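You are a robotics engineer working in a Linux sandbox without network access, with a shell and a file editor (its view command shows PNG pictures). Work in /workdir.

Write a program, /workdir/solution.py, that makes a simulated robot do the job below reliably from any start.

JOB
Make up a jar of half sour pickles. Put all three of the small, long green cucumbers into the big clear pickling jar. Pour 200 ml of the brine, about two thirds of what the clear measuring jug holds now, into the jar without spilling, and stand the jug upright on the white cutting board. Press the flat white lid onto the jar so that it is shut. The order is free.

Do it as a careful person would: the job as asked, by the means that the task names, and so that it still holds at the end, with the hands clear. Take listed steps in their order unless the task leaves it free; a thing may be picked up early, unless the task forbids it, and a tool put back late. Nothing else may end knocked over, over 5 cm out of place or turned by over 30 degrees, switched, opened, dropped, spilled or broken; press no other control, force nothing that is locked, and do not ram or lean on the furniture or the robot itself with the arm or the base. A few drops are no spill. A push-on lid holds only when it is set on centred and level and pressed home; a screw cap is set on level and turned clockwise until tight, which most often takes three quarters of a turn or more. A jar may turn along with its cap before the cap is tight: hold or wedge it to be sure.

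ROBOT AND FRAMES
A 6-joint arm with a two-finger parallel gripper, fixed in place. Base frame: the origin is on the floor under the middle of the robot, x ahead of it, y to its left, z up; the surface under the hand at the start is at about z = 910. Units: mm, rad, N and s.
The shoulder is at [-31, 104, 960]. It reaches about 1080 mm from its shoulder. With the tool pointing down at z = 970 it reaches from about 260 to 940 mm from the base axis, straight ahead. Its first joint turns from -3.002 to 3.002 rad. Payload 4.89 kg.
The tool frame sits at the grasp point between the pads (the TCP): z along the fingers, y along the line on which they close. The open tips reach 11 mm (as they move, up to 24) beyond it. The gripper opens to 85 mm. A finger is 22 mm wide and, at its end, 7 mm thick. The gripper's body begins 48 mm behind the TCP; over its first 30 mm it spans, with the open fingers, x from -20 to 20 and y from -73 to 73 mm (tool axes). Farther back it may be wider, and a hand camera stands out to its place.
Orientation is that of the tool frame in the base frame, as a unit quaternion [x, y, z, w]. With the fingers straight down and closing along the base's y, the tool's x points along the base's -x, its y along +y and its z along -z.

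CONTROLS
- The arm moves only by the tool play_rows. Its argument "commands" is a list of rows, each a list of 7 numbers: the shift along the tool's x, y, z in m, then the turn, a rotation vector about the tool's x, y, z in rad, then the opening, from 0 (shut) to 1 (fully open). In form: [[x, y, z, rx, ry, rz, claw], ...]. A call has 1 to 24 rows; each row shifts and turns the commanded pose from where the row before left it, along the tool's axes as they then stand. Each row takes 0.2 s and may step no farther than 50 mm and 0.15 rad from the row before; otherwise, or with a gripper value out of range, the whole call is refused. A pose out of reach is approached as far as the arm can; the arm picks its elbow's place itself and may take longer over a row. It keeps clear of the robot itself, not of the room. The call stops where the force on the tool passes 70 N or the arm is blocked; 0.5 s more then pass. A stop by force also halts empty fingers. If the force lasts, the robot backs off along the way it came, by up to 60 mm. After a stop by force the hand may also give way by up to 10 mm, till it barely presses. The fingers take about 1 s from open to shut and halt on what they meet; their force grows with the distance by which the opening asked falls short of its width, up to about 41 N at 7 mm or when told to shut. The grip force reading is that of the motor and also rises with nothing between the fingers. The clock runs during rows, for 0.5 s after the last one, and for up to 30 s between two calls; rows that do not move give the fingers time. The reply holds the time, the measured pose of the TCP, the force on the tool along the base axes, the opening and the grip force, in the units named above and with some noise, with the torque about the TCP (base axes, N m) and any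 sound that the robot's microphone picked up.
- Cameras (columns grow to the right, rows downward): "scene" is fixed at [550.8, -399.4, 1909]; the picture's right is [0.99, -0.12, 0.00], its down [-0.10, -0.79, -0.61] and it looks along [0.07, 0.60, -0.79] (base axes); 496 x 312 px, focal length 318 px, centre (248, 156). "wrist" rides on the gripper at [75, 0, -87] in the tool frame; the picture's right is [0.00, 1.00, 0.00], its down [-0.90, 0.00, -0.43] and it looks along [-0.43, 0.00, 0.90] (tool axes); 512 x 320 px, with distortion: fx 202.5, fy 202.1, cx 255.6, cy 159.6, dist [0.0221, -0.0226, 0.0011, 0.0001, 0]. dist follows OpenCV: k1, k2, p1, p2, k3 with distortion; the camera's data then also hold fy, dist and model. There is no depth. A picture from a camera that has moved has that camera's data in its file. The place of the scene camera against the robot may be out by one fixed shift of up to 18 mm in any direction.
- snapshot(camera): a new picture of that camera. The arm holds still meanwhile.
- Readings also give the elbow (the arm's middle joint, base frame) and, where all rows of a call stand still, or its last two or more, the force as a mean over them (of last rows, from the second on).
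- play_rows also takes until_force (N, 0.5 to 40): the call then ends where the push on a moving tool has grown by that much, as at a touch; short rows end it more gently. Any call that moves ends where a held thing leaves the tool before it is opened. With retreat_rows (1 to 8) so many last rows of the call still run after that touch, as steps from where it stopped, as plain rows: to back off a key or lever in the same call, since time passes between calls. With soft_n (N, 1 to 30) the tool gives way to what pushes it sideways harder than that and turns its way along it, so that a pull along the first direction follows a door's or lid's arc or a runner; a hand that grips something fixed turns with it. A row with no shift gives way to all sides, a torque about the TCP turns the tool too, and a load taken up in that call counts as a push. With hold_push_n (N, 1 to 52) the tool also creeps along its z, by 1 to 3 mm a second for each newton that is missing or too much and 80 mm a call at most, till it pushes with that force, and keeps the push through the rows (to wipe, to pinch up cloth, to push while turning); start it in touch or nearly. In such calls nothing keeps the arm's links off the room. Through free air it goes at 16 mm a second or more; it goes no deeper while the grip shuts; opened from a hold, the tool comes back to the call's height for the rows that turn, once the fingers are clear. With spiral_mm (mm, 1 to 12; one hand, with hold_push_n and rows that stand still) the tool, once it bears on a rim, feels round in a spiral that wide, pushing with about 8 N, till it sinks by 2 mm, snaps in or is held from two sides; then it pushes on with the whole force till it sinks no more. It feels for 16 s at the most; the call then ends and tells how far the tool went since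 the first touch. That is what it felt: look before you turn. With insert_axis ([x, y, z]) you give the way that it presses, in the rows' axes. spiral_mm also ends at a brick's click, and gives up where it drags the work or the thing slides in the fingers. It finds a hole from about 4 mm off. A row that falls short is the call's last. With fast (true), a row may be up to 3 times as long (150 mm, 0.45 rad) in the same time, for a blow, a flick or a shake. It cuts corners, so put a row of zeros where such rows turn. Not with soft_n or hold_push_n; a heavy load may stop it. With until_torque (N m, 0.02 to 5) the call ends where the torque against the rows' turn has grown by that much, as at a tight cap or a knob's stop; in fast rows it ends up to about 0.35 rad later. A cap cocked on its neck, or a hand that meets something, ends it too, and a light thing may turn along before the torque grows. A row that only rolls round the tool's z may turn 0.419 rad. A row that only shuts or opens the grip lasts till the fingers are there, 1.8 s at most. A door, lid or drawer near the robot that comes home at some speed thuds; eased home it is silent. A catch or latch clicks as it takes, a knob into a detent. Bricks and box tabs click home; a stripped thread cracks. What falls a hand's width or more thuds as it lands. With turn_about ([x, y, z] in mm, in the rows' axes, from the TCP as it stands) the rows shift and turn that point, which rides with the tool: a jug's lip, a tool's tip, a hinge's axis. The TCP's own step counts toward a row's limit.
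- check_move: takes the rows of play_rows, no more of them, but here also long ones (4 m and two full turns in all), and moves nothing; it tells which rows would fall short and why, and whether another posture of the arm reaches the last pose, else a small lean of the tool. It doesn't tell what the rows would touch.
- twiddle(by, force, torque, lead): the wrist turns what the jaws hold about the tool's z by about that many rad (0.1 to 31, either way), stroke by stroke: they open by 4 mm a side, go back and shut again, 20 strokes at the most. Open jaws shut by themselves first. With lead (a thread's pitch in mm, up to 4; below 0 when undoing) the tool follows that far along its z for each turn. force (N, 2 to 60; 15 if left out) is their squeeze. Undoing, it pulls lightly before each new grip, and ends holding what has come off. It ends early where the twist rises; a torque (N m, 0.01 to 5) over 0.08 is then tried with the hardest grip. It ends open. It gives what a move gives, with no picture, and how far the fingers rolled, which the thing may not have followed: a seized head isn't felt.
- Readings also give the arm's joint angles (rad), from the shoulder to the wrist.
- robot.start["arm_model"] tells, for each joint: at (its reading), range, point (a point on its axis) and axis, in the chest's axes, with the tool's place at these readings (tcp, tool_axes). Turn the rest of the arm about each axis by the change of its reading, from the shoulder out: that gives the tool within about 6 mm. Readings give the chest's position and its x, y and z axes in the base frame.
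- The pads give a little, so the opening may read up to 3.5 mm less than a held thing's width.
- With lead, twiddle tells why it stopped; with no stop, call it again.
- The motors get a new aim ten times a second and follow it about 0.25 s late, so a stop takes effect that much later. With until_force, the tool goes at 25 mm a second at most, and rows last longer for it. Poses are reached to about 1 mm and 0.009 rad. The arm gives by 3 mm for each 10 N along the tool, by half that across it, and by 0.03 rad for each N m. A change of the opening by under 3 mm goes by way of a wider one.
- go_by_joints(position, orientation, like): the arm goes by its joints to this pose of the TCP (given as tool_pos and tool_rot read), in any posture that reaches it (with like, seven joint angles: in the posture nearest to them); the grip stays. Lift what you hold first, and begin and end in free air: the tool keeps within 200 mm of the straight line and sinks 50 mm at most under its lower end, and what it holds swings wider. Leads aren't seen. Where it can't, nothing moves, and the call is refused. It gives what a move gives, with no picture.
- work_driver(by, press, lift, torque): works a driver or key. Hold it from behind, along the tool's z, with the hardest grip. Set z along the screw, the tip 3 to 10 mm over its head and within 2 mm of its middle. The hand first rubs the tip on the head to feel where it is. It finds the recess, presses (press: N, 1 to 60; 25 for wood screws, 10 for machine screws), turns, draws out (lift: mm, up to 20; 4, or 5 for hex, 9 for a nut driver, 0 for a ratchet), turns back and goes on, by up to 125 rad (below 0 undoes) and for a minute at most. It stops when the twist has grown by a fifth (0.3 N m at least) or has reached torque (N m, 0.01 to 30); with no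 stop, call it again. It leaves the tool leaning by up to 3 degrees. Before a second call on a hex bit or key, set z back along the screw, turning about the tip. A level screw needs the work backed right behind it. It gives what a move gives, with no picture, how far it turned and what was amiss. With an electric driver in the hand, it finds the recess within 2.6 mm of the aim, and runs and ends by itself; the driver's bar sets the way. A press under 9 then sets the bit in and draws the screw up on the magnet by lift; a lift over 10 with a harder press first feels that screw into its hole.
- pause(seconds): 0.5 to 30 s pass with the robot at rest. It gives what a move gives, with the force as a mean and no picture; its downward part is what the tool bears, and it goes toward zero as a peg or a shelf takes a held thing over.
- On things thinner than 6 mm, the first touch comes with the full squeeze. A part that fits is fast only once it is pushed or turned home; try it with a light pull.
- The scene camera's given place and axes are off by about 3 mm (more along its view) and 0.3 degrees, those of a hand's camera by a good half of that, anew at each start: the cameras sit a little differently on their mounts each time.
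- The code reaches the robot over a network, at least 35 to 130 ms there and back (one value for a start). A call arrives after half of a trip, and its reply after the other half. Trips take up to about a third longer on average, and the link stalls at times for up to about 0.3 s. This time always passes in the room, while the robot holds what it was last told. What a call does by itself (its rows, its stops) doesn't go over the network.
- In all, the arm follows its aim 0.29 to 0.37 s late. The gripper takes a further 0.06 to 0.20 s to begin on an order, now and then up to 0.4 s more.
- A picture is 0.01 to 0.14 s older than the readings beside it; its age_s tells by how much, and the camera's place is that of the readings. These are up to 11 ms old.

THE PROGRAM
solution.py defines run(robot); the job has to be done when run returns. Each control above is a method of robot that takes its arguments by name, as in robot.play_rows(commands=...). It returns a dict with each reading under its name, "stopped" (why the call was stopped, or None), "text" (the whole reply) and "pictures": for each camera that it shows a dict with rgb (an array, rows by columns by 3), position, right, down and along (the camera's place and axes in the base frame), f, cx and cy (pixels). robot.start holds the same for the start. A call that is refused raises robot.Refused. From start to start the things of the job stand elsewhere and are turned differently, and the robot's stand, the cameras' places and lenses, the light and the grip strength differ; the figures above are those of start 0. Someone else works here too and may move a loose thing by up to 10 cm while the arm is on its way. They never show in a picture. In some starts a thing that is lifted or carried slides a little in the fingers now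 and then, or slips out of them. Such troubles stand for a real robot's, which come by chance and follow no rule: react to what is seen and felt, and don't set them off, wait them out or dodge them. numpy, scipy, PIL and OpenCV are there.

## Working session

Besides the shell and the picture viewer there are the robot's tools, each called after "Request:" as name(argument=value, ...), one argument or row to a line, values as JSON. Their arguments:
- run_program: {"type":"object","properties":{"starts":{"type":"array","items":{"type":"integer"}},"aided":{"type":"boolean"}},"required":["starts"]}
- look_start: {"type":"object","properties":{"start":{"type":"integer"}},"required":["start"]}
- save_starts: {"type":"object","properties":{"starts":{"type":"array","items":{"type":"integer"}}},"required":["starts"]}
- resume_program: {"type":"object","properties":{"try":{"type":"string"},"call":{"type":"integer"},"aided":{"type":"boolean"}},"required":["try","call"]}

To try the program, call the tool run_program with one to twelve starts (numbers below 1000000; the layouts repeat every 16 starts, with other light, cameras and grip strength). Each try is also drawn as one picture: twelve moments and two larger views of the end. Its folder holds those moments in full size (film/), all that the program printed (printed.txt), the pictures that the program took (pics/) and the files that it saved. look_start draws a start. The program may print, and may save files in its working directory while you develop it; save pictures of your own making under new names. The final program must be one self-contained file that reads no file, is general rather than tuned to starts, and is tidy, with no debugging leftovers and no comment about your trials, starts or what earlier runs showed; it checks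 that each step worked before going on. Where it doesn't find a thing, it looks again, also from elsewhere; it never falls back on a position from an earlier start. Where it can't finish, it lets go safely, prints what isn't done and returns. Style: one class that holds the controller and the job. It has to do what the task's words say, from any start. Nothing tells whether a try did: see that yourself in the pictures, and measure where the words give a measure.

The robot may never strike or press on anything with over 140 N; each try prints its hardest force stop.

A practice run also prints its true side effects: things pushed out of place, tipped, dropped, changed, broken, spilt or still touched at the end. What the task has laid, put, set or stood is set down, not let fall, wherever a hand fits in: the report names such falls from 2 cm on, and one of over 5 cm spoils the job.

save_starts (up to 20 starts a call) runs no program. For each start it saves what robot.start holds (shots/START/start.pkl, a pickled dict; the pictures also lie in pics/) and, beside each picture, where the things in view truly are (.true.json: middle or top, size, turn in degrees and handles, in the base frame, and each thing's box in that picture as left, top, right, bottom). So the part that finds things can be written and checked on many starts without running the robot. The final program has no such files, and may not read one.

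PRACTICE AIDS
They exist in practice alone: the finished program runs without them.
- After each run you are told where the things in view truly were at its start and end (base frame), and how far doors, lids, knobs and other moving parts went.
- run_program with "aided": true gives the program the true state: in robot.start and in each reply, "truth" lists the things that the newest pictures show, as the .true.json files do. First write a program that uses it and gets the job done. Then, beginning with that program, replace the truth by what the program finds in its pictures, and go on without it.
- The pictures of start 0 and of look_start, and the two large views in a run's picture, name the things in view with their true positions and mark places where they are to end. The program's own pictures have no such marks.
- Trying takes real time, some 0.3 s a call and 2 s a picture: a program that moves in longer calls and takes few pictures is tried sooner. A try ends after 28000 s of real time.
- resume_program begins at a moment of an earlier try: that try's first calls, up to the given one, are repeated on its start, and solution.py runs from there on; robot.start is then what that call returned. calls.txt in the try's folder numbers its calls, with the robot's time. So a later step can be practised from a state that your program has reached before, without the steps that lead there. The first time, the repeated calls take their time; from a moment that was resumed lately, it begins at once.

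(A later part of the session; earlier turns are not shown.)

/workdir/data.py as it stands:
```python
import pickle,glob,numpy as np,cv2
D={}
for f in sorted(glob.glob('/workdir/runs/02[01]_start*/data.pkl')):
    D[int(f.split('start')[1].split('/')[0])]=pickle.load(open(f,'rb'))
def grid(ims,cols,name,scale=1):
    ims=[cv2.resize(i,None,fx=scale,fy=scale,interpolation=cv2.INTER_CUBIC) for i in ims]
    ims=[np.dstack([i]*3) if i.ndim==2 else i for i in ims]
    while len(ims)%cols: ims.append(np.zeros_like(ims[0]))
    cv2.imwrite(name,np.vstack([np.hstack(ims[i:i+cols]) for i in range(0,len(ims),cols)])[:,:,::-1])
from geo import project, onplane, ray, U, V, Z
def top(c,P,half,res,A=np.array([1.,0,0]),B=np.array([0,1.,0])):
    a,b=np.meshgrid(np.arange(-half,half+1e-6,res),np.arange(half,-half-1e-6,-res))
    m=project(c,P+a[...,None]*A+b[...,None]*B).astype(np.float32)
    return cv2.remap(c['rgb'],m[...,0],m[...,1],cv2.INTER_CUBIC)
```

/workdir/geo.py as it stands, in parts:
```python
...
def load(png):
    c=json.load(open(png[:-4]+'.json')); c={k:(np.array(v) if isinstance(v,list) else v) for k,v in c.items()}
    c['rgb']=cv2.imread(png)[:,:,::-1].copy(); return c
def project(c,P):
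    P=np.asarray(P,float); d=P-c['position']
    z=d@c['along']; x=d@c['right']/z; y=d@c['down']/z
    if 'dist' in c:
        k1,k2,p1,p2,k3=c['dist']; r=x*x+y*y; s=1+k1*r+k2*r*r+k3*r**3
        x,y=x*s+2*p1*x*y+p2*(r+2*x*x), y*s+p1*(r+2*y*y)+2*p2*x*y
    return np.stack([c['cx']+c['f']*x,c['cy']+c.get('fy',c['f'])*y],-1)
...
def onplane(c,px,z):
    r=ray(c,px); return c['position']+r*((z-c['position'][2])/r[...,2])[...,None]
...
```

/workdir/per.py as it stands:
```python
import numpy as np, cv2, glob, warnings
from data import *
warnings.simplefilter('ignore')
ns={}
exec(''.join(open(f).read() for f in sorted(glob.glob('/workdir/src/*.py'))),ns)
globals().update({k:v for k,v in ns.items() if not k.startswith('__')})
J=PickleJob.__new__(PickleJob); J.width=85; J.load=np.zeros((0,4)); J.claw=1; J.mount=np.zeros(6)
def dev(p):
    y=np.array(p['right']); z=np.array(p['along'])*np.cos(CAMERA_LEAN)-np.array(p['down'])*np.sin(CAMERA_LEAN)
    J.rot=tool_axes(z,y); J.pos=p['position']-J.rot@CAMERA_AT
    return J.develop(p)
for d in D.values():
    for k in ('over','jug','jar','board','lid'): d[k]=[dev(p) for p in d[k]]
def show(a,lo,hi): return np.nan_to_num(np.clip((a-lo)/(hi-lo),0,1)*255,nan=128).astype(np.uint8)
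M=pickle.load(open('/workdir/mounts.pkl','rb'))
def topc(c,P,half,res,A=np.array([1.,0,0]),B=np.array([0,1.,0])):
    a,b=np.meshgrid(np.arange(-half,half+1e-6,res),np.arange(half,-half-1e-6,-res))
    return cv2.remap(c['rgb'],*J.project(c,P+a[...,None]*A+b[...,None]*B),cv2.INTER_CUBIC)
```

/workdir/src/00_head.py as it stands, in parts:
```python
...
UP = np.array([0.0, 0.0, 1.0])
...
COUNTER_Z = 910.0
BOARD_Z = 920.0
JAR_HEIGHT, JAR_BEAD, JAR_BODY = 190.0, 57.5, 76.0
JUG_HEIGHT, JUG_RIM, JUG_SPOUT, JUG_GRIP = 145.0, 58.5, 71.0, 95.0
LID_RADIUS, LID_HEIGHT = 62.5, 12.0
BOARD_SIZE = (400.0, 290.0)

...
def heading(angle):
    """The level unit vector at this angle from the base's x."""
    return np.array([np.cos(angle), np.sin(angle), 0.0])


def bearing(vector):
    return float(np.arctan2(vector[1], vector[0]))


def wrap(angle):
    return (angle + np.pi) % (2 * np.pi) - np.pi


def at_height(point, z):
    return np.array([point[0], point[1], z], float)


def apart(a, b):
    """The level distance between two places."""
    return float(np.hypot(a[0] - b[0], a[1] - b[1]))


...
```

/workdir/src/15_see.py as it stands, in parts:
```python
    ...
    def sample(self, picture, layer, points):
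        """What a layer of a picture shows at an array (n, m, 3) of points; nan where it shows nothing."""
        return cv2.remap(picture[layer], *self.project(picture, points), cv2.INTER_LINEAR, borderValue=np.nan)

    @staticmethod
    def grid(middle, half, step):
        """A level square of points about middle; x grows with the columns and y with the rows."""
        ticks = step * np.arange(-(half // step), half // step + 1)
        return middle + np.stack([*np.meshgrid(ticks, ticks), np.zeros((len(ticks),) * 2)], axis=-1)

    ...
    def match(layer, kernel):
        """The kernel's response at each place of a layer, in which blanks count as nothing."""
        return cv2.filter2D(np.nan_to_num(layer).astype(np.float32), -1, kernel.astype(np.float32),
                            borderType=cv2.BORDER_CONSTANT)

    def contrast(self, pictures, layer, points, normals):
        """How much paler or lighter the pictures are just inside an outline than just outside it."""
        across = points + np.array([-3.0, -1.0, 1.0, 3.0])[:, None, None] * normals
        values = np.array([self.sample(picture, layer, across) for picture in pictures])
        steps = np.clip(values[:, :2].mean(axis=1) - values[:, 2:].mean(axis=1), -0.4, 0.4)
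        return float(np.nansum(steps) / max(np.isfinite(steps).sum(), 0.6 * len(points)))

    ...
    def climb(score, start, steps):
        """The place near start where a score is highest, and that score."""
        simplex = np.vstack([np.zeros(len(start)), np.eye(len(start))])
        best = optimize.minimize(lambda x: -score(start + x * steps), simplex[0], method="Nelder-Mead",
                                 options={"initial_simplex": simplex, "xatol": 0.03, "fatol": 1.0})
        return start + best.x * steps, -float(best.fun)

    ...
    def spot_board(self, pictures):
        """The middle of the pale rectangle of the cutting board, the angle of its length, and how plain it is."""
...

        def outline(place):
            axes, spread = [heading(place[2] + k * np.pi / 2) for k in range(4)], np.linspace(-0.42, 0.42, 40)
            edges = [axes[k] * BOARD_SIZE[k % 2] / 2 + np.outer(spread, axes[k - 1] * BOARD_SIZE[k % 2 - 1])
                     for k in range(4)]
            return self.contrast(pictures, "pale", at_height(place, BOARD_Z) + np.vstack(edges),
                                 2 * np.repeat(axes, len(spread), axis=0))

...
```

```bash
cd /workdir && python3 - <<'E'
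s=open('src/15_see.py').read()
a=s.index("    def contrast("); b=s.index("    @staticmethod\n    def climb")
s=s[:a]+'''    def contrast(self, pictures, layer, outline, profile):
        """How well the pictures show a profile (weights by distance outward) across an outline.

        outline gives, for the camera's place, points along the outline and their outward normals.
        """
        offsets, weights = np.array(list(profile.items()), float).T
        steps = []
        for picture in pictures:
            points, normals = outline(picture["position"])
            steps.append(weights @ self.sample(picture, layer, points + offsets[:, None, None] * normals))
        seen = np.isfinite(steps).sum()
        return float(np.nansum(np.tanh(np.array(steps) / 0.6)) / max(seen, 0.7 * len(points)))

'''+s[b:]
a=s.index("        def outline(place):")
s=s[:a]+'''        def edges(place):
            normals = np.repeat([heading(place[2] + k * np.pi / 2) for k in range(4)], 40, axis=0)
            sizes = np.repeat([BOARD_SIZE, BOARD_SIZE[::-1]] * 2, 40, axis=0)
            across = np.tile(np.linspace(-0.42, 0.42, 40), 4)[:, None] * np.cross(UP, normals)
            points = at_height(place, BOARD_Z) + normals * sizes[:, :1] / 2 + across * sizes[:, 1:]
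            return self.contrast(pictures, "pale", lambda eye: (points, normals), {-6: 0.5, -2: 0.5, 2: -0.5, 6: -0.5})

        place, score = self.climb(edges, np.array(max(found)[1:]), np.array([6, 6, 0.025]))
        return at_height(place, BOARD_Z), place[2], score

    def peaks(self, fit, points, count):
        """The best few places of a map, each well apart from the others."""
        places = []
        for _ in range(count):
            places.append(points.reshape(-1, 3)[fit.argmax()])
            fit = np.where(np.linalg.norm(points - places[-1], axis=-1) < 30, -np.inf, fit)
        return places

    def rings(self, pictures, middle, reach, radius, band, count):
        """The places, within reach of middle, where the pictures best show a dark level ring."""
        points, near = self.grid(middle, reach + radius + 8, 2), self.grid(np.zeros(3), radius + 8, 2)
        ring = np.clip((band - np.abs(np.linalg.norm(near, axis=-1) - radius)) / 2 + 0.5, 0, 1)
        ring, angle = ring / ring.sum(), 2 * np.arctan2(near[..., 1], near[..., 0])
        fit = cover = 0
        for picture in pictures:
            light = cv2.GaussianBlur(self.sample(picture, "light", points), (5, 5), 0.7)
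            xx, yy, xy = [cv2.Sobel(light, -1, *order, ksize=3) for order in ((2, 0), (0, 2), (1, 1))]
            strength = np.hypot(xx - yy, 2 * xy)
            if np.isfinite(strength).any():
                weight = (xx + yy > 0) / (strength + np.nanmedian(strength) + 1e-6)
                fit += self.match((xx - yy) * weight, ring * np.cos(angle))
                fit += self.match(2 * xy * weight, ring * np.sin(angle))
                cover += self.match(np.isfinite(strength), ring)
        within = np.linalg.norm(points - middle, axis=-1) <= reach
        return self.peaks(np.where(within, fit / np.sqrt(np.maximum(cover, 1)), -np.inf), points, count)

    def spot_jar(self, pictures, near, reach):
        """Likely places of the jar, best first, with their scores: its mouth shows a dark near lip."""
        rim = COUNTER_Z + JAR_HEIGHT

        def lip(place):
            def outline(eye):
                normals = heading(bearing(eye[:2] - place) + np.linspace(-1.25, 1.25, 50))
                return at_height(place, rim) + JAR_MOUTH * normals, normals
            return self.contrast(pictures, "light", outline, {-3.5: 0.5, -1.5: 0.5, 1.5: -0.5, 3.5: -0.5})

        found = [self.climb(lip, place[:2], np.array([2.0, 2.0]))
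                 for place in self.rings(pictures, at_height(near, rim), reach, JAR_MOUTH + 2, 4, 5)]
        return sorted([(score, at_height(place, COUNTER_Z)) for place, score in found], key=lambda f: -f[0])

    def spot_jug(self, pictures, near, reach):
        """Likely places and spout angles of the jug, best first, with their scores: its rim is a dark line."""
        angles = np.linspace(-np.pi, np.pi, 120, endpoint=False)
        radii = JUG_RIM + (JUG_SPOUT - JUG_RIM) / (1 + (angles / 0.29) ** 2) ** 1.3 * np.exp(-(angles / 0.6) ** 4)
        top = near[2] + JUG_HEIGHT

        def rim(place):
            normals = heading(place[2] + angles)
            points = at_height(place, top) + radii[:, None] * normals
            return self.contrast(pictures, "light", lambda eye: (points, normals), {-3.5: 0.5, 0: -1, 3.5: 0.5})

        found = []
        for place in self.rings(pictures, at_height(near, top), reach, JUG_RIM, 2, 5):
            place = self.climb(lambda xy: sum(rim([*xy, a]) for a in (0, 2, 4)), place[:2], np.array([1.5, 1.5]))[0]
            start = max(([*place, angle] for angle in angles[::2]), key=rim)
            place, score = self.climb(rim, np.array(start), np.array([1, 1, 0.04]))
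            found.append((score, at_height(place, near[2]), wrap(place[2])))
        return sorted(found, key=lambda f: -f[0])

    def spot_lid(self, pictures, near, reach):
        """Likely places of the lid, a pale disc with its foot as high as near, best first, with their scores."""
        points = self.grid(near + LID_HEIGHT * UP, reach + 90, 4)
        radius = np.linalg.norm(self.grid(np.zeros(3), 84, 4), axis=-1)
        pale = np.clip(np.fmin.reduce([self.sample(picture, "pale", points) for picture in pictures]), 0, 0.3) - 0.15
        fit = self.match(pale, 1.0 * (radius < LID_RADIUS) - 1.5 * (np.abs(radius - LID_RADIUS - 11) < 9))
        normals = heading(np.linspace(-np.pi, np.pi, 90, endpoint=False))

        def edge(place):
            def outline(eye):
                foot = at_height(place, near[2]) + LID_RADIUS * normals
                return foot + np.outer(((eye - foot) * normals).sum(axis=1) < 0, (LID_HEIGHT - 1) * UP), normals
            return self.contrast(pictures, "pale", outline, {-4: 0.5, -1.5: 0.5, 1.5: -0.5, 4: -0.5})

        fit[np.linalg.norm((points - near)[..., :2], axis=-1) > reach] = -np.inf
        found = [self.climb(edge, place[:2], np.array([3.0, 3.0])) for place in self.peaks(fit, points, 3)]
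        return sorted([(score, at_height(place, near[2])) for place, score in found], key=lambda f: -f[0])
'''
open('src/15_see.py','w').write(s)
s=open('src/00_head.py').read()
s=s.replace('''    """The level unit vector at this angle from the base's x."""
    return np.array([np.cos(angle), np.sin(angle), 0.0])''','''    """The level unit vector at this angle from the base's x; for several angles, one in each row."""
    return np.stack([np.cos(angle), np.sin(angle), 0.0 * angle], axis=-1)''')
s=s.replace("JAR_HEIGHT, JAR_BEAD, JAR_BODY = 190.0, 57.5, 76.0","JAR_HEIGHT, JAR_MOUTH, JAR_BEAD, JAR_BODY = 190.0, 51.3, 57.5, 76.0")
open('src/00_head.py','w').write(s)
E
cat > t3.py <<'E'
from per import *
import time
np.set_printoptions(suppress=True,linewidth=200)
a=np.radians([0,5,10,15,20,25,30,35,40]); print((JUG_RIM + (JUG_SPOUT - JUG_RIM) / (1 + (a / 0.29) ** 2) ** 1.3 * np.exp(-(a / 0.6) ** 4)).round(1))
def err(f,t): 
    o=[x[0] for x in f if apart(x[1],t)>15]
    return f'{f[0][0]:.2f}/{max(o+[0]):.2f} {f[0][1][0]-t[0]:5.1f} {f[0][1][1]-t[1]:5.1f}'
for k,d in D.items():
    J.mount=M[k]; t=d['t1']; t0=time.time(); mid=at_height(t['board']+520*U-50*V,910)
    L=f'{k} board {J.spot_board(d["over"])[2]:.2f} OVER jar '+err(J.spot_jar(d['over'],mid,380),d['t0']['jar'])+' jug '+err(J.spot_jug(d['over'],mid,380),t['jug'])+' lid '+err(J.spot_lid(d['over'],mid,500),t['lid'])
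    L+=' CLOSE jar '+err(J.spot_jar(d['jar'][1:2],t['jar'],130),t['jar'])+'  '+err(J.spot_jar(d['jar'][2:3],t['jar'],130),t['jar'])
    for ps in (d['jug'][:1],d['jug'][1:2]):
        f=J.spot_jug(ps,t['jug'],130); L+=' jug '+err(f,t['jug'])+f' {np.degrees(wrap(f[0][2]-t["spout"])):4.1f}'
    L+=' lid '+err(J.spot_lid(d['lid'],t['lid'],130),t['lid'])
    print(L,round(time.time()-t0,1))
E
python3 t3.py
```

```text
[71.  69.7 66.8 64.1 62.  60.5 59.6 59.  58.7]
16 board 0.38 OVER jar 0.60/0.26  -0.6   1.6 jug 0.24/0.11  -0.1   0.9 lid 0.41/0.09  -0.3   0.8 CLOSE jar 0.81/0.44  -0.2  -0.1  0.79/0.36  -0.8  -0.1 jug 0.77/0.17  -0.2   0.1  0.6 jug 0.76/0.19  -0.7  -0.1  0.6 lid 0.48/0.06  -0.5   1.0 5.6
17 board 0.36 OVER jar 0.88/0.33  -1.9  -0.7 jug 0.57/0.16  -0.6  -0.2 lid 0.46/0.09   0.2   0.4 CLOSE jar 0.85/0.44  -0.0   0.7  0.85/0.22  -0.2   0.4 jug 0.82/0.20  -0.5   0.1  1.6 jug 0.80/0.16  -0.6   0.2  0.6 lid 0.48/0.04  -0.4   0.6 6.2
18 board 0.35 OVER jar 0.85/0.19  -0.5   0.3 jug 0.12/0.10   0.6   0.2 lid 0.43/0.10   0.6   0.2 CLOSE jar 0.75/0.31   1.4  -0.1  0.80/0.33   0.8  -0.3 jug 0.76/0.19   0.6   0.2 -0.4 jug 0.62/0.19   0.7   0.1 -0.1 lid 0.48/0.03  -0.2  -0.2 5.4
19 board 0.39 OVER jar 0.84/0.23  -1.3  -0.8 jug 0.49/0.12  -0.4  -0.5 lid 0.43/0.09  -0.8  -0.6 CLOSE jar 0.83/0.35  -0.5  -0.8  0.83/0.20  -1.4   0.1 jug 0.88/0.17   0.1  -0.3  0.0 jug 0.81/0.17   0.2  -1.3 -0.1 lid 0.51/0.07  -1.3  -0.7 5.1
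20 board 0.37 OVER jar 0.83/0.30   0.3  -0.7 jug 0.35/0.11   1.0  -0.3 lid 0.43/0.09   1.1  -0.1 CLOSE jar 0.82/0.44   1.6  -0.4  0.82/0.25   1.6  -0.4 jug 0.84/0.18   1.7  -0.3  0.0 jug 0.78/0.19   1.7  -0.5  0.3 lid 0.50/0.08   1.0  -0.9 4.4
21 board 0.38 OVER jar 0.54/0.29  -1.5  -0.7 jug 0.46/0.10  -0.8   0.6 lid 0.41/0.10  -0.6   0.5 CLOSE jar 0.85/0.38  -0.1   0.1  0.78/0.27   0.1  -0.1 jug 0.82/0.17   0.0   0.7 -0.3 jug 0.79/0.18  -0.1   0.6 -0.3 lid 0.51/0.07  -0.6  -0.2 3.3
22 board 0.39 OVER jar 0.81/0.24  -1.7  -0.3 jug 0.22/0.14  -1.9   1.1 lid 0.39/0.09  -0.7   0.9 CLOSE jar 0.80/0.35  -1.4  -0.6  0.80/0.33  -1.2  -0.1 jug 0.79/0.23  -2.0   0.1  0.0 jug 0.70/0.27  -1.9   0.3  0.8 lid 0.48/0.07  -1.3   0.9 3.2
23 board 0.34 OVER jar 0.63/0.27  -2.3  -2.6 jug 0.16/0.12  -0.8  -2.7 lid 0.40/0.09  -0.6  -0.7 CLOSE jar 0.81/0.33   0.8  -2.2  0.77/0.21  -0.0  -2.2 jug 0.71/0.22  -0.3  -3.1 -1.3 jug 0.69/0.18   0.2  -3.7 -1.8 lid 0.47/0.00  -1.2  -1.5 3.1
24 board 0.40 OVER jar 0.57/0.28   0.2  -1.8 jug 0.34/0.14   0.3  -1.6 lid 0.44/0.09   0.5  -1.3 CLOSE jar 0.84/0.45  -0.0  -1.0  0.87/0.33   0.2  -1.3 jug 0.85/0.27   0.4  -1.8 -0.6 jug 0.84/0.25   0.6  -2.0  0.9 lid 0.51/0.08  -0.3  -1.0 3.2
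25 board 0.42 OVER jar 0.87/0.43  -0.5   1.0 jug 0.45/0.15  -0.0   0.5 lid 0.47/0.11   0.3   1.5 CLOSE jar 0.77/0.15   0.1   0.2  0.84/0.16  -0.2   1.2 jug 0.90/0.22  -0.2   0.1 -0.1 jug 0.83/0.14  -0.3  -0.3  0.6 lid 0.52/0.07  -0.2   1.7 3.1
26 board 0.42 OVER jar 0.83/0.30  -0.1   0.2 jug 0.34/0.11   1.3   1.4 lid 0.45/0.10   0.7   1.1 CLOSE jar 0.83/0.26   1.0   0.2  0.83/0.32   1.1   0.8 jug 0.83/0.31   0.9   0.4  1.0 jug 0.83/0.22   0.7   0.7 -0.4 lid 0.50/0.07  -0.1   0.9 3.2
27 board 0.37 OVER jar 0.73/0.31   1.2  -0.8 jug 0.23/0.08   0.6  -0.6 lid 0.44/0.09   1.4   1.0 CLOSE jar 0.73/0.30   3.0   0.6  0.83/0.26   2.0   0.7 jug 0.76/0.27   1.1  -1.3 -0.2 jug 0.66/0.18   0.8  -0.6 -0.4 lid 0.48/0.06   1.0   0.4 3.3
28 board 0.36 OVER jar 0.83/0.16  -1.8  -0.6 jug 0.26/0.11  -1.2  -0.6 lid 0.41/0.09  -0.4   0.4 CLOSE jar 0.82/0.34  -0.1   0.4  0.71/0.15  -0.3   0.2 jug 0.76/0.17  -0.2  -0.9 -0.7 jug 0.72/0.17  -0.1  -0.8 -0.8 lid 0.47/0.06  -0.5  -0.0 4.4
29 board 0.40 OVER jar 0.89/0.24  -1.0  -1.4 jug 0.56/0.15   0.7  -1.0 lid 0.45/0.10  -0.4  -0.4 CLOSE jar 0.88/0.26   0.6  -0.5  0.93/0.43   0.3  -0.1 jug 0.89/0.21   1.1  -1.6 -1.5 jug 0.88/0.22   1.1  -1.4 -0.7 lid 0.51/0.08  -0.7  -0.7 5.5
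30 board 0.35 OVER jar 0.51/0.19   0.5  -1.2 jug 0.22/0.08  -1.2  -0.4 lid 0.36/0.09   0.4  -0.9 CLOSE jar 0.74/0.19   0.0  -2.3  0.77/0.33   0.7  -1.9 jug 0.80/0.16  -0.8  -1.0 -0.0 jug 0.72/0.18  -1.2  -1.0 -0.4 lid 0.47/0.08  -0.2  -1.8 5.5
31 board 0.40 OVER jar 0.88/0.27   0.1   0.6 jug 0.61/0.21   0.9  -1.1 lid 0.47/0.11   0.6  -0.4 CLOSE jar 0.83/0.83 -75.8 -46.8  0.83/0.83 -75.3 -48.0 jug 0.92/0.23   1.5  -0.9 -1.3 jug 0.93/0.23   1.5  -2.2 -1.5 lid 0.52/0.08   0.6  -1.4 6.4
```

```bash
cd /workdir && python3 -c "
from per import *
from geo import load
for k in D:
    r=glob.glob(f'runs/02[01]_start{k}/pics')[0]
    fs=sorted(glob.glob(r+'/*_wrist.png'))
    out=[]
    for i in (4,len(fs)-2):
        a,b=load(fs[i]),load(fs[i+1])
        ga,gb=[cv2.cvtColor(x['rgb'],cv2.COLOR_RGB2GRAY)[:170].astype(np.float32) for x in (a,b)]
        sh=cv2.phaseCorrelate(ga,gb)[0]
        P=onplane(a,[256,85],910)
        out.append((np.round(sh,2).tolist(),(project(b,P)-project(a,P)).round(2).tolist(),a['age_s']))
    print(k,out)
"; cat runs/021_start31/calls.txt | cut -c1-110 | tail -22
```

```text
16 [([0.13, 0.06], [0.03, 0.03], 0.047), ([-0.03, 0.04], [-0.03, -0.04], 0.034)]
17 [([0.24, -0.14], [0.08, -0.01], 0.085), ([0.01, 0.12], [0.09, 0.07], 0.075)]
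18 [([0.43, 0.03], [0.07, 0.04], 0.143), ([-0.08, -0.18], [-0.03, -0.11], 0.116)]
19 [([0.17, 0.06], [0.08, 0.03], 0.037), ([-0.04, -0.12], [0.03, -0.06], 0.05)]
20 [([0.13, 0.06], [0.02, 0.01], 0.032), ([0.13, -0.07], [0.07, 0.06], 0.037)]
21 [([0.06, 0.06], [0.06, 0.03], 0.031), ([-0.09, -0.07], [-0.11, -0.11], 0.029)]
22 [([0.03, 0.03], [0.01, -0.04], 0.024), ([0.01, -0.03], [0.0, 0.0], 0.029)]
23 [([0.8, 0.21], [0.13, 0.2], 0.094), ([0.28, 0.31], [0.02, 0.03], 0.102)]
24 [([0.1, 0.02], [0.06, -0.04], 0.031), ([-0.03, -0.03], [-0.05, -0.06], 0.022)]
25 [([0.27, 0.04], [0.09, 0.01], 0.047), ([-0.05, -0.17], [-0.01, -0.01], 0.04)]
26 [([0.12, 0.03], [0.03, 0.01], 0.038), ([0.1, 0.07], [0.17, 0.02], 0.031)]
27 [([0.11, 0.02], [0.08, 0.03], 0.034), ([0.21, -0.14], [0.02, -0.13], 0.037)]
28 [([0.05, 0.04], [0.06, 0.01], 0.021), ([-0.0, -0.22], [0.03, -0.07], 0.032)]
29 [([0.06, 0.01], [0.09, 0.05], 0.019), ([-0.07, 0.03], [0.05, 0.11], 0.044)]
30 [([0.16, 0.08], [0.15, 0.08], 0.028), ([-0.12, -0.13], [-0.03, -0.15], 0.024)]
31 [([0.11, 0.08], [-0.0, 0.0], 0.119), ([0.26, -0.42], [0.12, -0.02], 0.131)]
7 9.2 s play_rows
8 9.3 s snapshot
9 9.3 s snapshot
10 9.4 s snapshot
11 13.2 s play_rows
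12 13.2 s snapshot
13 15.1 s play_rows
14 15.1 s snapshot
15 17.5 s play_rows
16 17.6 s snapshot
17 19.9 s play_rows
18 20.0 s snapshot
19 21.8 s play_rows
20 21.9 s snapshot
21 24.4 s play_rows
22 24.5 s snapshot
23 27.5 s play_rows
24 27.6 s snapshot
25 32.6 s play_rows
26 32.7 s snapshot
27 32.7 s snapshot
28 32.8 s snapshot
```

```bash
cd /workdir && cat >> src/15_see.py <<'E'

    def surface(self, place):
        """The height of the board or the counter at a place."""
        offset = at_height(place, BOARD_Z) - self.board
        on_board = abs(offset @ self.along) < BOARD_SIZE[0] / 2 and abs(offset @ self.into) < BOARD_SIZE[1] / 2
        return BOARD_Z if on_board else COUNTER_Z

    def spot_cucumbers(self, picture, near, reach):
        """The middles and angles of the long green things that lie about near."""
        points = self.grid(at_height(near, self.surface(near) + CUCUMBER_RADIUS), reach + 50, 1.5)
        green = cv2.GaussianBlur(self.sample(picture, "green", points), (5, 5), 1) - self.white
        dark = self.sample(picture, "light", points) < 0.3
        blobs = ndimage.binary_opening(ndimage.binary_fill_holes((green > 0.13) & dark), iterations=3)
        labels, count = ndimage.label(blobs)
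        found = []
        for label in range(1, count + 1):
            spots = points[labels == label]
            spreads, axes = np.linalg.eigh(np.cov(spots[:, :2].T))
            width, length = np.sqrt(spreads * 13.5)
            whole = np.isfinite(green[ndimage.binary_dilation(labels == label, iterations=2)]).all()
            middle = spots.mean(axis=0)
            if whole and 55 < length < 125 and 18 < width < 50 and length > 1.6 * width and apart(middle, near) < reach:
                found.append((middle, bearing(axes[:, 1])))
                self.dbg = length, width
        return found
E
sed -i 's/^BOARD_SIZE = (400.0, 290.0)/&\nCUCUMBER_RADIUS, CUCUMBER_LENGTH = 15.0, 90.0/' src/00_head.py
cat > t4.py <<'E'
from per import *
np.set_printoptions(suppress=True,linewidth=200)
ims=[]
for k,d in D.items():
    J.mount=M[k]; t=d['t0']; J.board=t['board']+20*U; J.along=U; J.into=V
    J.white=np.nanmedian([J.sample(p,'green',J.grid(J.board,100,10)) for p in d['over']])
    L=f'{k} {J.white:.2f}'
    for p in d['board']+d['over'][1:2]:
        f=J.spot_cucumbers(p,J.board,330); L+=f' | {len(f)}'
        for m,a in f:
            c=min(t['cuc'],key=lambda c:apart(c['centre'],m)); e=m-c['centre']; h=heading(np.radians(c['yaw']))
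            L+=f' ({e@h:.1f} {e@np.cross(UP,h):.1f} {np.degrees(wrap(2*(a-np.radians(c["yaw"])))/2):.0f})'
    print(L)
    g=J.sample(d['board'][0],'green',J.grid(J.board+15*UP,250,2))-J.white; ims.append(show(g,-.1,.4))
grid(ims,6,'v/a.png')
E
python3 t4.py
```

```text
16 -0.15 | 2 (4.8 0.9 3) (4.5 -1.6 4) | 2 (2.4 1.7 2) (0.5 0.4 2)
17 -0.15 | 3 (1.9 -0.5 4) (0.1 -0.6 1) (3.2 0.0 0) | 2 (4.0 -1.1 4) (2.8 -1.1 1)
18 -0.16 | 3 (2.9 -0.3 0) (-1.1 0.1 0) (1.0 0.6 1) | 1 (3.5 -1.0 -1)
19 -0.17 | 3 (4.4 -1.7 5) (4.9 -1.7 3) (1.0 -0.7 -0) | 3 (8.2 -2.8 4) (2.2 -2.5 0) (-251.5 184.5 -8)
20 -0.16 | 2 (0.0 113.0 23) (3.0 -0.5 3) | 1 (-9.0 108.6 19)
21 -0.16 | 3 (2.9 0.3 1) (1.8 1.2 1) (5.8 -2.2 4) | 1 (244.8 -41.7 4)
22 -0.14 | 1 (6.8 0.4 5) | 1 (5.4 -2.3 3)
23 -0.15 | 2 (0.2 0.2 2) (5.7 1.0 4) | 1 (7.4 -1.8 -1)
24 -0.17 | 2 (2.6 1.3 -0) (3.7 -0.1 -1) | 3 (6.3 0.7 2) (15.4 -0.2 10) (5.5 -1.6 -1)
25 -0.16 | 2 (4.7 0.1 2) (8.5 -2.0 4) | 1 (19.3 1.1 -12)
26 -0.14 | 1 (3.7 -0.7 4) | 2 (3.9 1.4 -0) (33.2 -222.9 -76)
27 -0.17 | 2 (12.5 2.3 -1) (2.0 0.2 3) | 2 (6.0 -0.2 1) (14.5 0.8 -3)
28 -0.13 | 2 (118.2 63.1 55) (5.3 -1.0 4) | 1 (10.1 0.5 3)
29 -0.11 | 2 (1.0 -0.2 1) (6.3 -0.4 4) | 2 (2.5 -0.6 2) (5.3 2.7 0)
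30 -0.13 | 2 (5.2 0.3 4) (3.1 1.4 -0) | 3 (3.9 0.0 2) (-249.2 185.3 -10) (10.2 1.6 1)
31 -0.13 | 3 (2.5 -0.4 1) (2.4 -0.6 2) (3.7 -0.6 3) | 3 (3.8 -0.4 -0) (3.2 -1.1 1) (12.5 -0.9 11)
```

View /workdir/v/a.png

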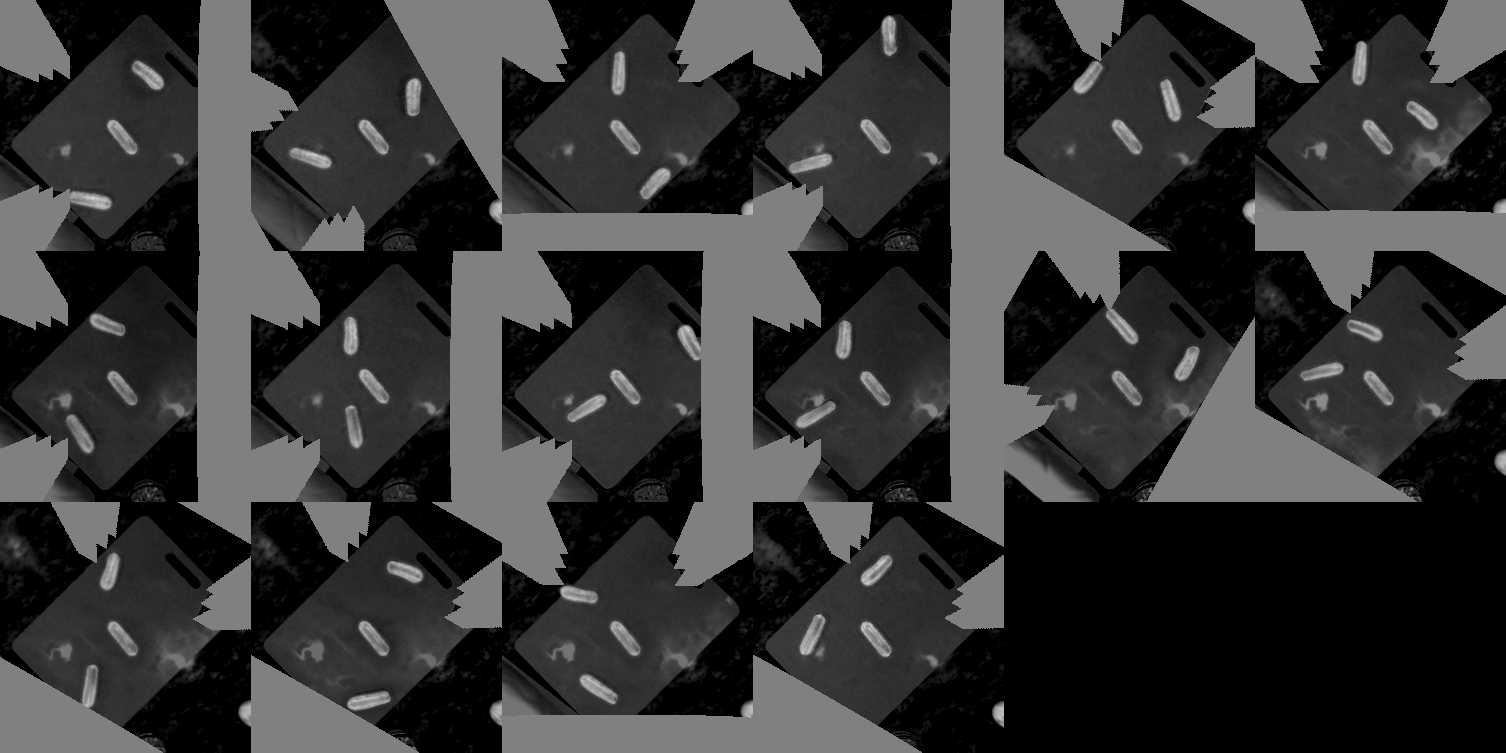

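```bash
cd /workdir && cat > t5.py <<'E'
from per import *
ims=[]
for k in (22,24,27,28):
    d=D[k]
    J.mount=M[k]; t=d['t0']; J.board=t['board']+20*U; J.along=U; J.into=V
    J.white=np.nanmedian([J.sample(p,'green',J.grid(J.board,100,10)) for p in d['over']])
    p=d['board'][0]; points=J.grid(J.board+15*UP,190,1)
    green = cv2.GaussianBlur(J.sample(p, "green", points), (5, 5), 1) - J.white
    ims+=[cv2.remap(p['rgb'],*J.project(p,points),cv2.INTER_LINEAR),show(green,-.1,.4),show(1.*(green>.13),0,1),show(J.sample(p,'light',points),-2,1)]
grid(ims,4,'v/a.png')
E
python3 t5.py
```

```text
(no output)
```

View /workdir/v/a.png

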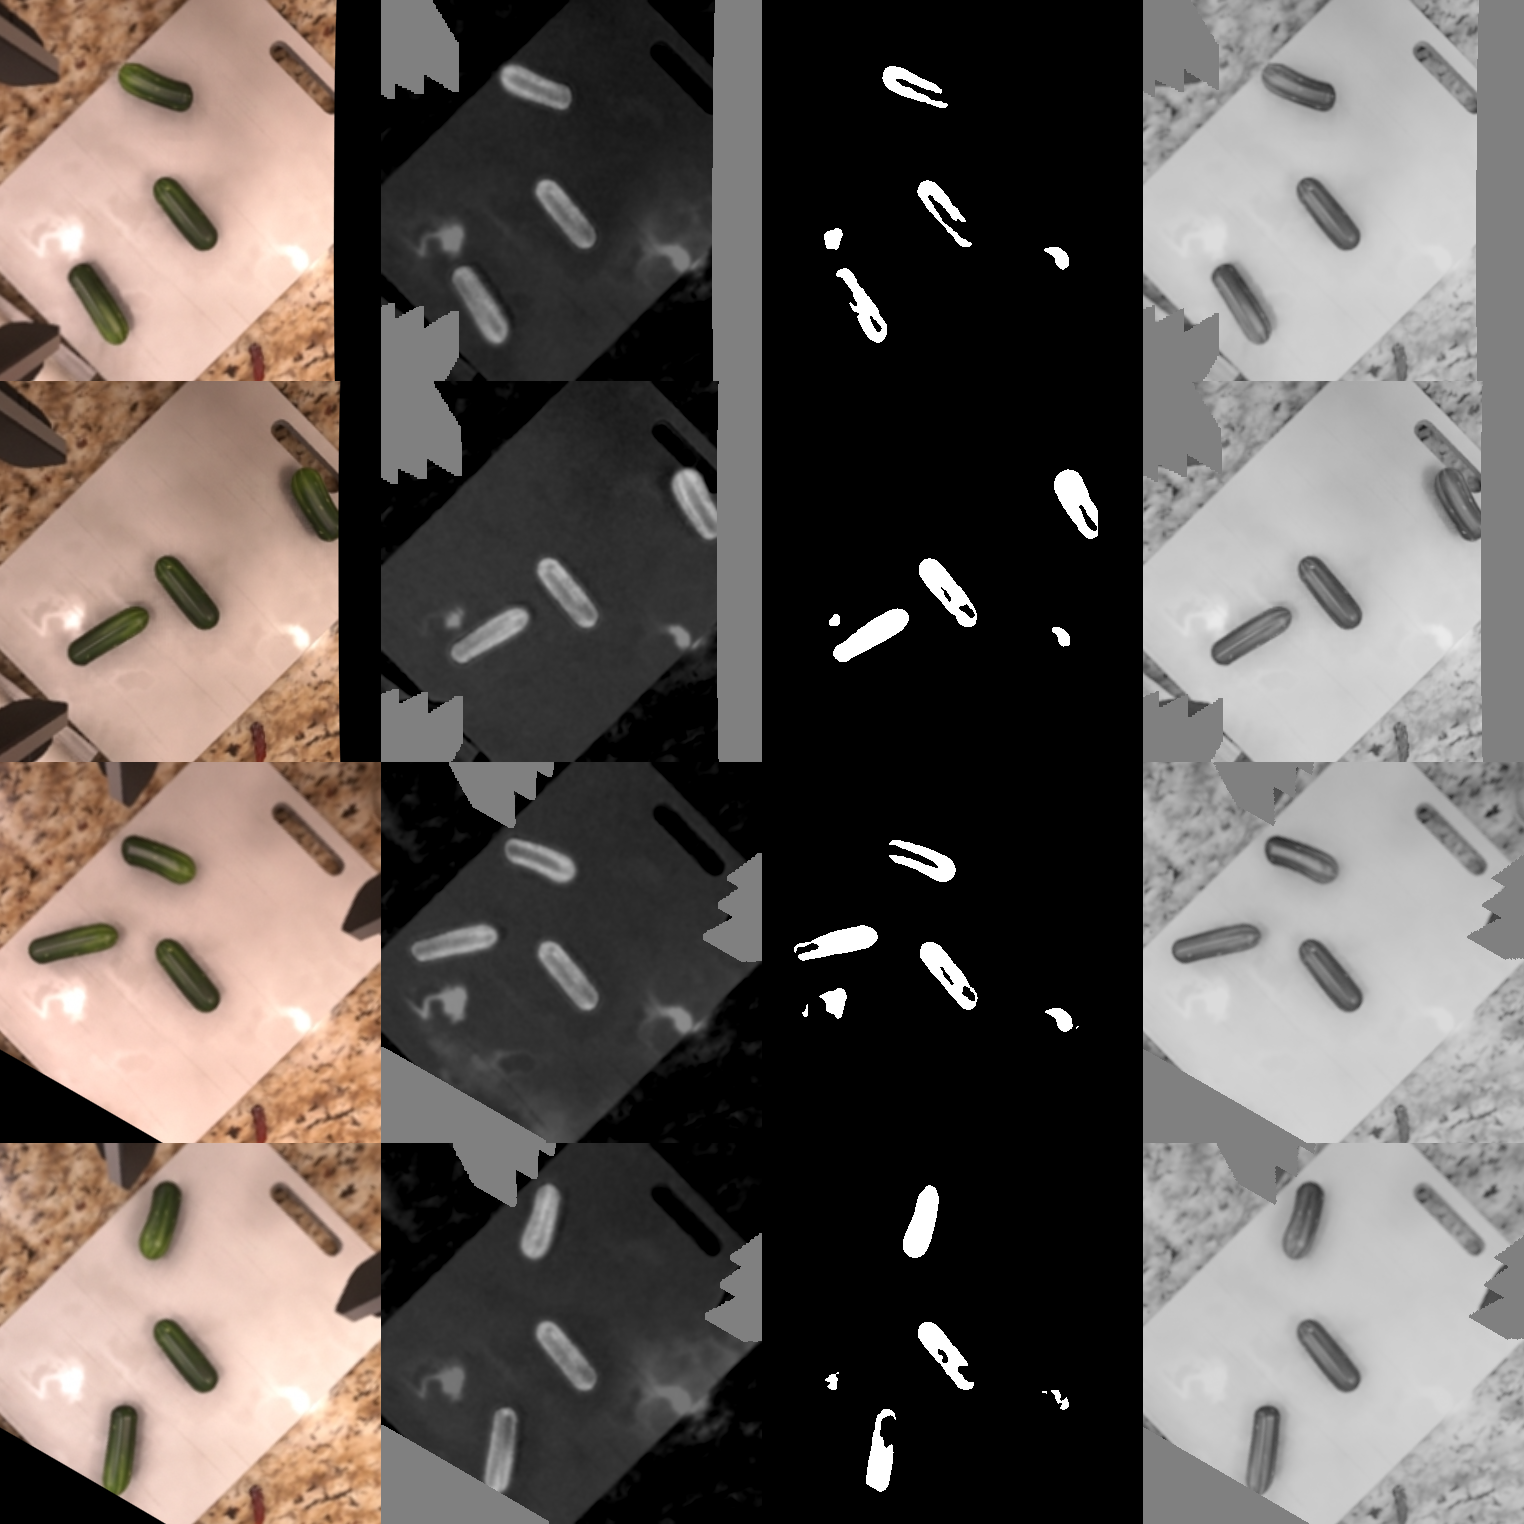

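```bash
cd /workdir && python3 - <<'E'
s=open('src/15_see.py').read()
a=s.index("    def spot_cucumbers(")
s=s[:a]+'''    def spot_cucumbers(self, picture, near, reach):
        """The middles and angles of the long, dark green things that lie about near."""
        points = self.grid(at_height(near, self.surface(near) + CUCUMBER_RADIUS), reach + 50, 1.5)
        green = cv2.GaussianBlur(self.sample(picture, "green", points), (5, 5), 1) - self.white
        light = self.sample(picture, "light", points)
        dark = light < np.percentile(np.nan_to_num(light), 90) - 0.35
        blobs = ndimage.binary_fill_holes(ndimage.binary_closing((green > 0.04) & dark, iterations=2))
        labels, count = ndimage.label(ndimage.binary_opening(blobs, iterations=4))
        found = []
        for blob in [labels == label for label in range(1, count + 1)]:
            spreads, axes = np.linalg.eigh(np.cov(points[blob][:, :2].T))
            width, length = np.sqrt(spreads * 13.5)
            middle = points[blob].mean(axis=0)
            whole = np.isfinite(green[ndimage.binary_dilation(blob, iterations=2)]).all()
            shaped = 55 < length < 125 and 18 < width < 50 and length > 1.6 * width
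            if whole and shaped and green[blob].mean() > 0.08 and apart(middle, near) < reach:
                found.append((middle, bearing(axes[:, 1])))
        return found
'''
open('src/15_see.py','w').write(s)
E
sed -i 's/J.spot_cucumbers(p,J.board,330)/J.spot_cucumbers(p,J.board,250)/' t4.py; python3 t4.py
```

```text
16 -0.15 | 2 (1.2 1.6 1) (0.5 -1.1 0) | 3 (2.7 2.2 2) (1.9 -1.6 3) (0.6 1.0 1)
17 -0.15 | 3 (0.5 -0.1 2) (-0.7 -0.7 0) (1.8 0.2 -1) | 3 (2.1 -0.3 2) (1.5 -0.3 3) (1.9 -0.6 -1)
18 -0.16 | 3 (3.1 -0.1 0) (-1.5 -0.1 -0) (0.5 0.4 1) | 3 (4.2 0.5 -0) (1.3 0.2 2) (2.4 -1.0 -3)
19 -0.17 | 3 (1.5 -1.5 3) (1.3 -1.2 -0) (0.4 -0.9 -0) | 3 (4.2 -2.1 1) (4.2 -1.4 1) (0.9 -1.4 -1)
20 -0.16 | 2 (-0.2 112.9 23) (-0.3 -0.1 0) | 3 (4.0 -0.1 0) (-1.9 112.1 22) (1.7 -0.5 2)
21 -0.16 | 3 (3.7 0.3 1) (1.6 1.1 1) (0.5 -1.6 -0) | 3 (4.6 1.6 -1) (3.1 1.4 4) (3.7 -1.9 1)
22 -0.14 | 3 (2.7 -1.9 2) (1.5 -1.6 0) (2.2 1.6 2) | 3 (3.7 -2.2 1) (5.2 -2.3 2) (3.7 2.5 3)
23 -0.15 | 3 (-0.2 0.4 1) (1.8 1.4 0) (-0.9 -0.1 1) | 3 (2.6 -1.1 2) (1.6 2.6 1) (1.7 -2.2 2)
24 -0.17 | 2 (1.7 1.2 -0) (3.2 -0.3 -1) | 3 (5.4 0.7 0) (3.7 0.6 0) (3.6 -0.9 -3)
25 -0.16 | 3 (3.8 0.3 1) (0.5 -1.2 -0) (3.3 -0.7 1) | 3 (6.3 0.4 2) (1.3 -1.7 1) (5.4 -0.8 -3)
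26 -0.14 | 2 (2.0 -0.5 2) (-0.7 -0.5 0) | 3 (3.6 1.2 1) (7.8 0.2 -2) (2.6 -0.8 1)
27 -0.17 | 3 (3.4 0.5 1) (3.2 2.4 -0) (-1.5 0.8 -0) | 3 (3.6 -0.1 1) (3.5 1.1 -1) (0.9 1.1 2)
28 -0.13 | 2 (118.6 63.4 55) (0.2 -0.4 0) | 3 (117.9 61.5 55) (2.9 -0.4 2) (4.3 0.8 1)
29 -0.11 | 2 (1.0 -0.2 1) (0.5 0.2 -0) | 3 (2.0 -0.1 3) (3.1 0.4 2) (3.7 1.8 -0)
30 -0.13 | 2 (1.3 0.7 -0) (0.8 1.8 0) | 3 (2.2 0.1 1) (4.5 -0.1 2) (4.4 1.5 2)
31 -0.13 | 3 (1.8 -0.6 1) (1.0 -1.0 1) (-0.1 0.1 0) | 3 (2.7 -0.8 1) (2.3 -1.1 1) (0.5 0.9 1)
```

```bash
cd /workdir && cat > t5.py <<'E'
from per import *
ims=[]
for k,d in D.items():
    J.mount=M[k]; t=d['t0']; p=d['lid'][0]
    c=at_height(t['board']+555*U-434*V,910)
    ims.append(topc(p,c,150,.8,U,V)[100:280].copy()); ims[-1][87,::8]=[0,255,255]
    vs=np.arange(-30,30,.5); us=np.arange(-130,130,1.)
    L=J.sample(p,'light',c+vs[:,None,None]*V+us[None,:,None]*U)
    e=np.nanmedian(np.abs(L[:,3:]-L[:,:-3]),1); e=np.log(e+.01)
    st=np.convolve(e,np.r_[np.ones(12),-np.ones(12)]/12,'valid'); print(k,vs[11:-12][st.argmax()]+.25,st.max().round(2))
grid(ims,4,'v/a.png')
E
python3 t5.py
```

```text
16 2.25 0.67
17 2.25 0.75
18 2.75 0.82
19 0.75 0.83
20 3.25 0.7
21 3.25 0.87
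22 2.75 0.71
23 1.25 0.67
24 2.25 0.69
25 3.75 0.72
26 1.75 1.03
27 3.75 0.74
28 2.75 0.76
29 -0.25 0.83
30 2.25 0.77
31 2.25 0.81
```

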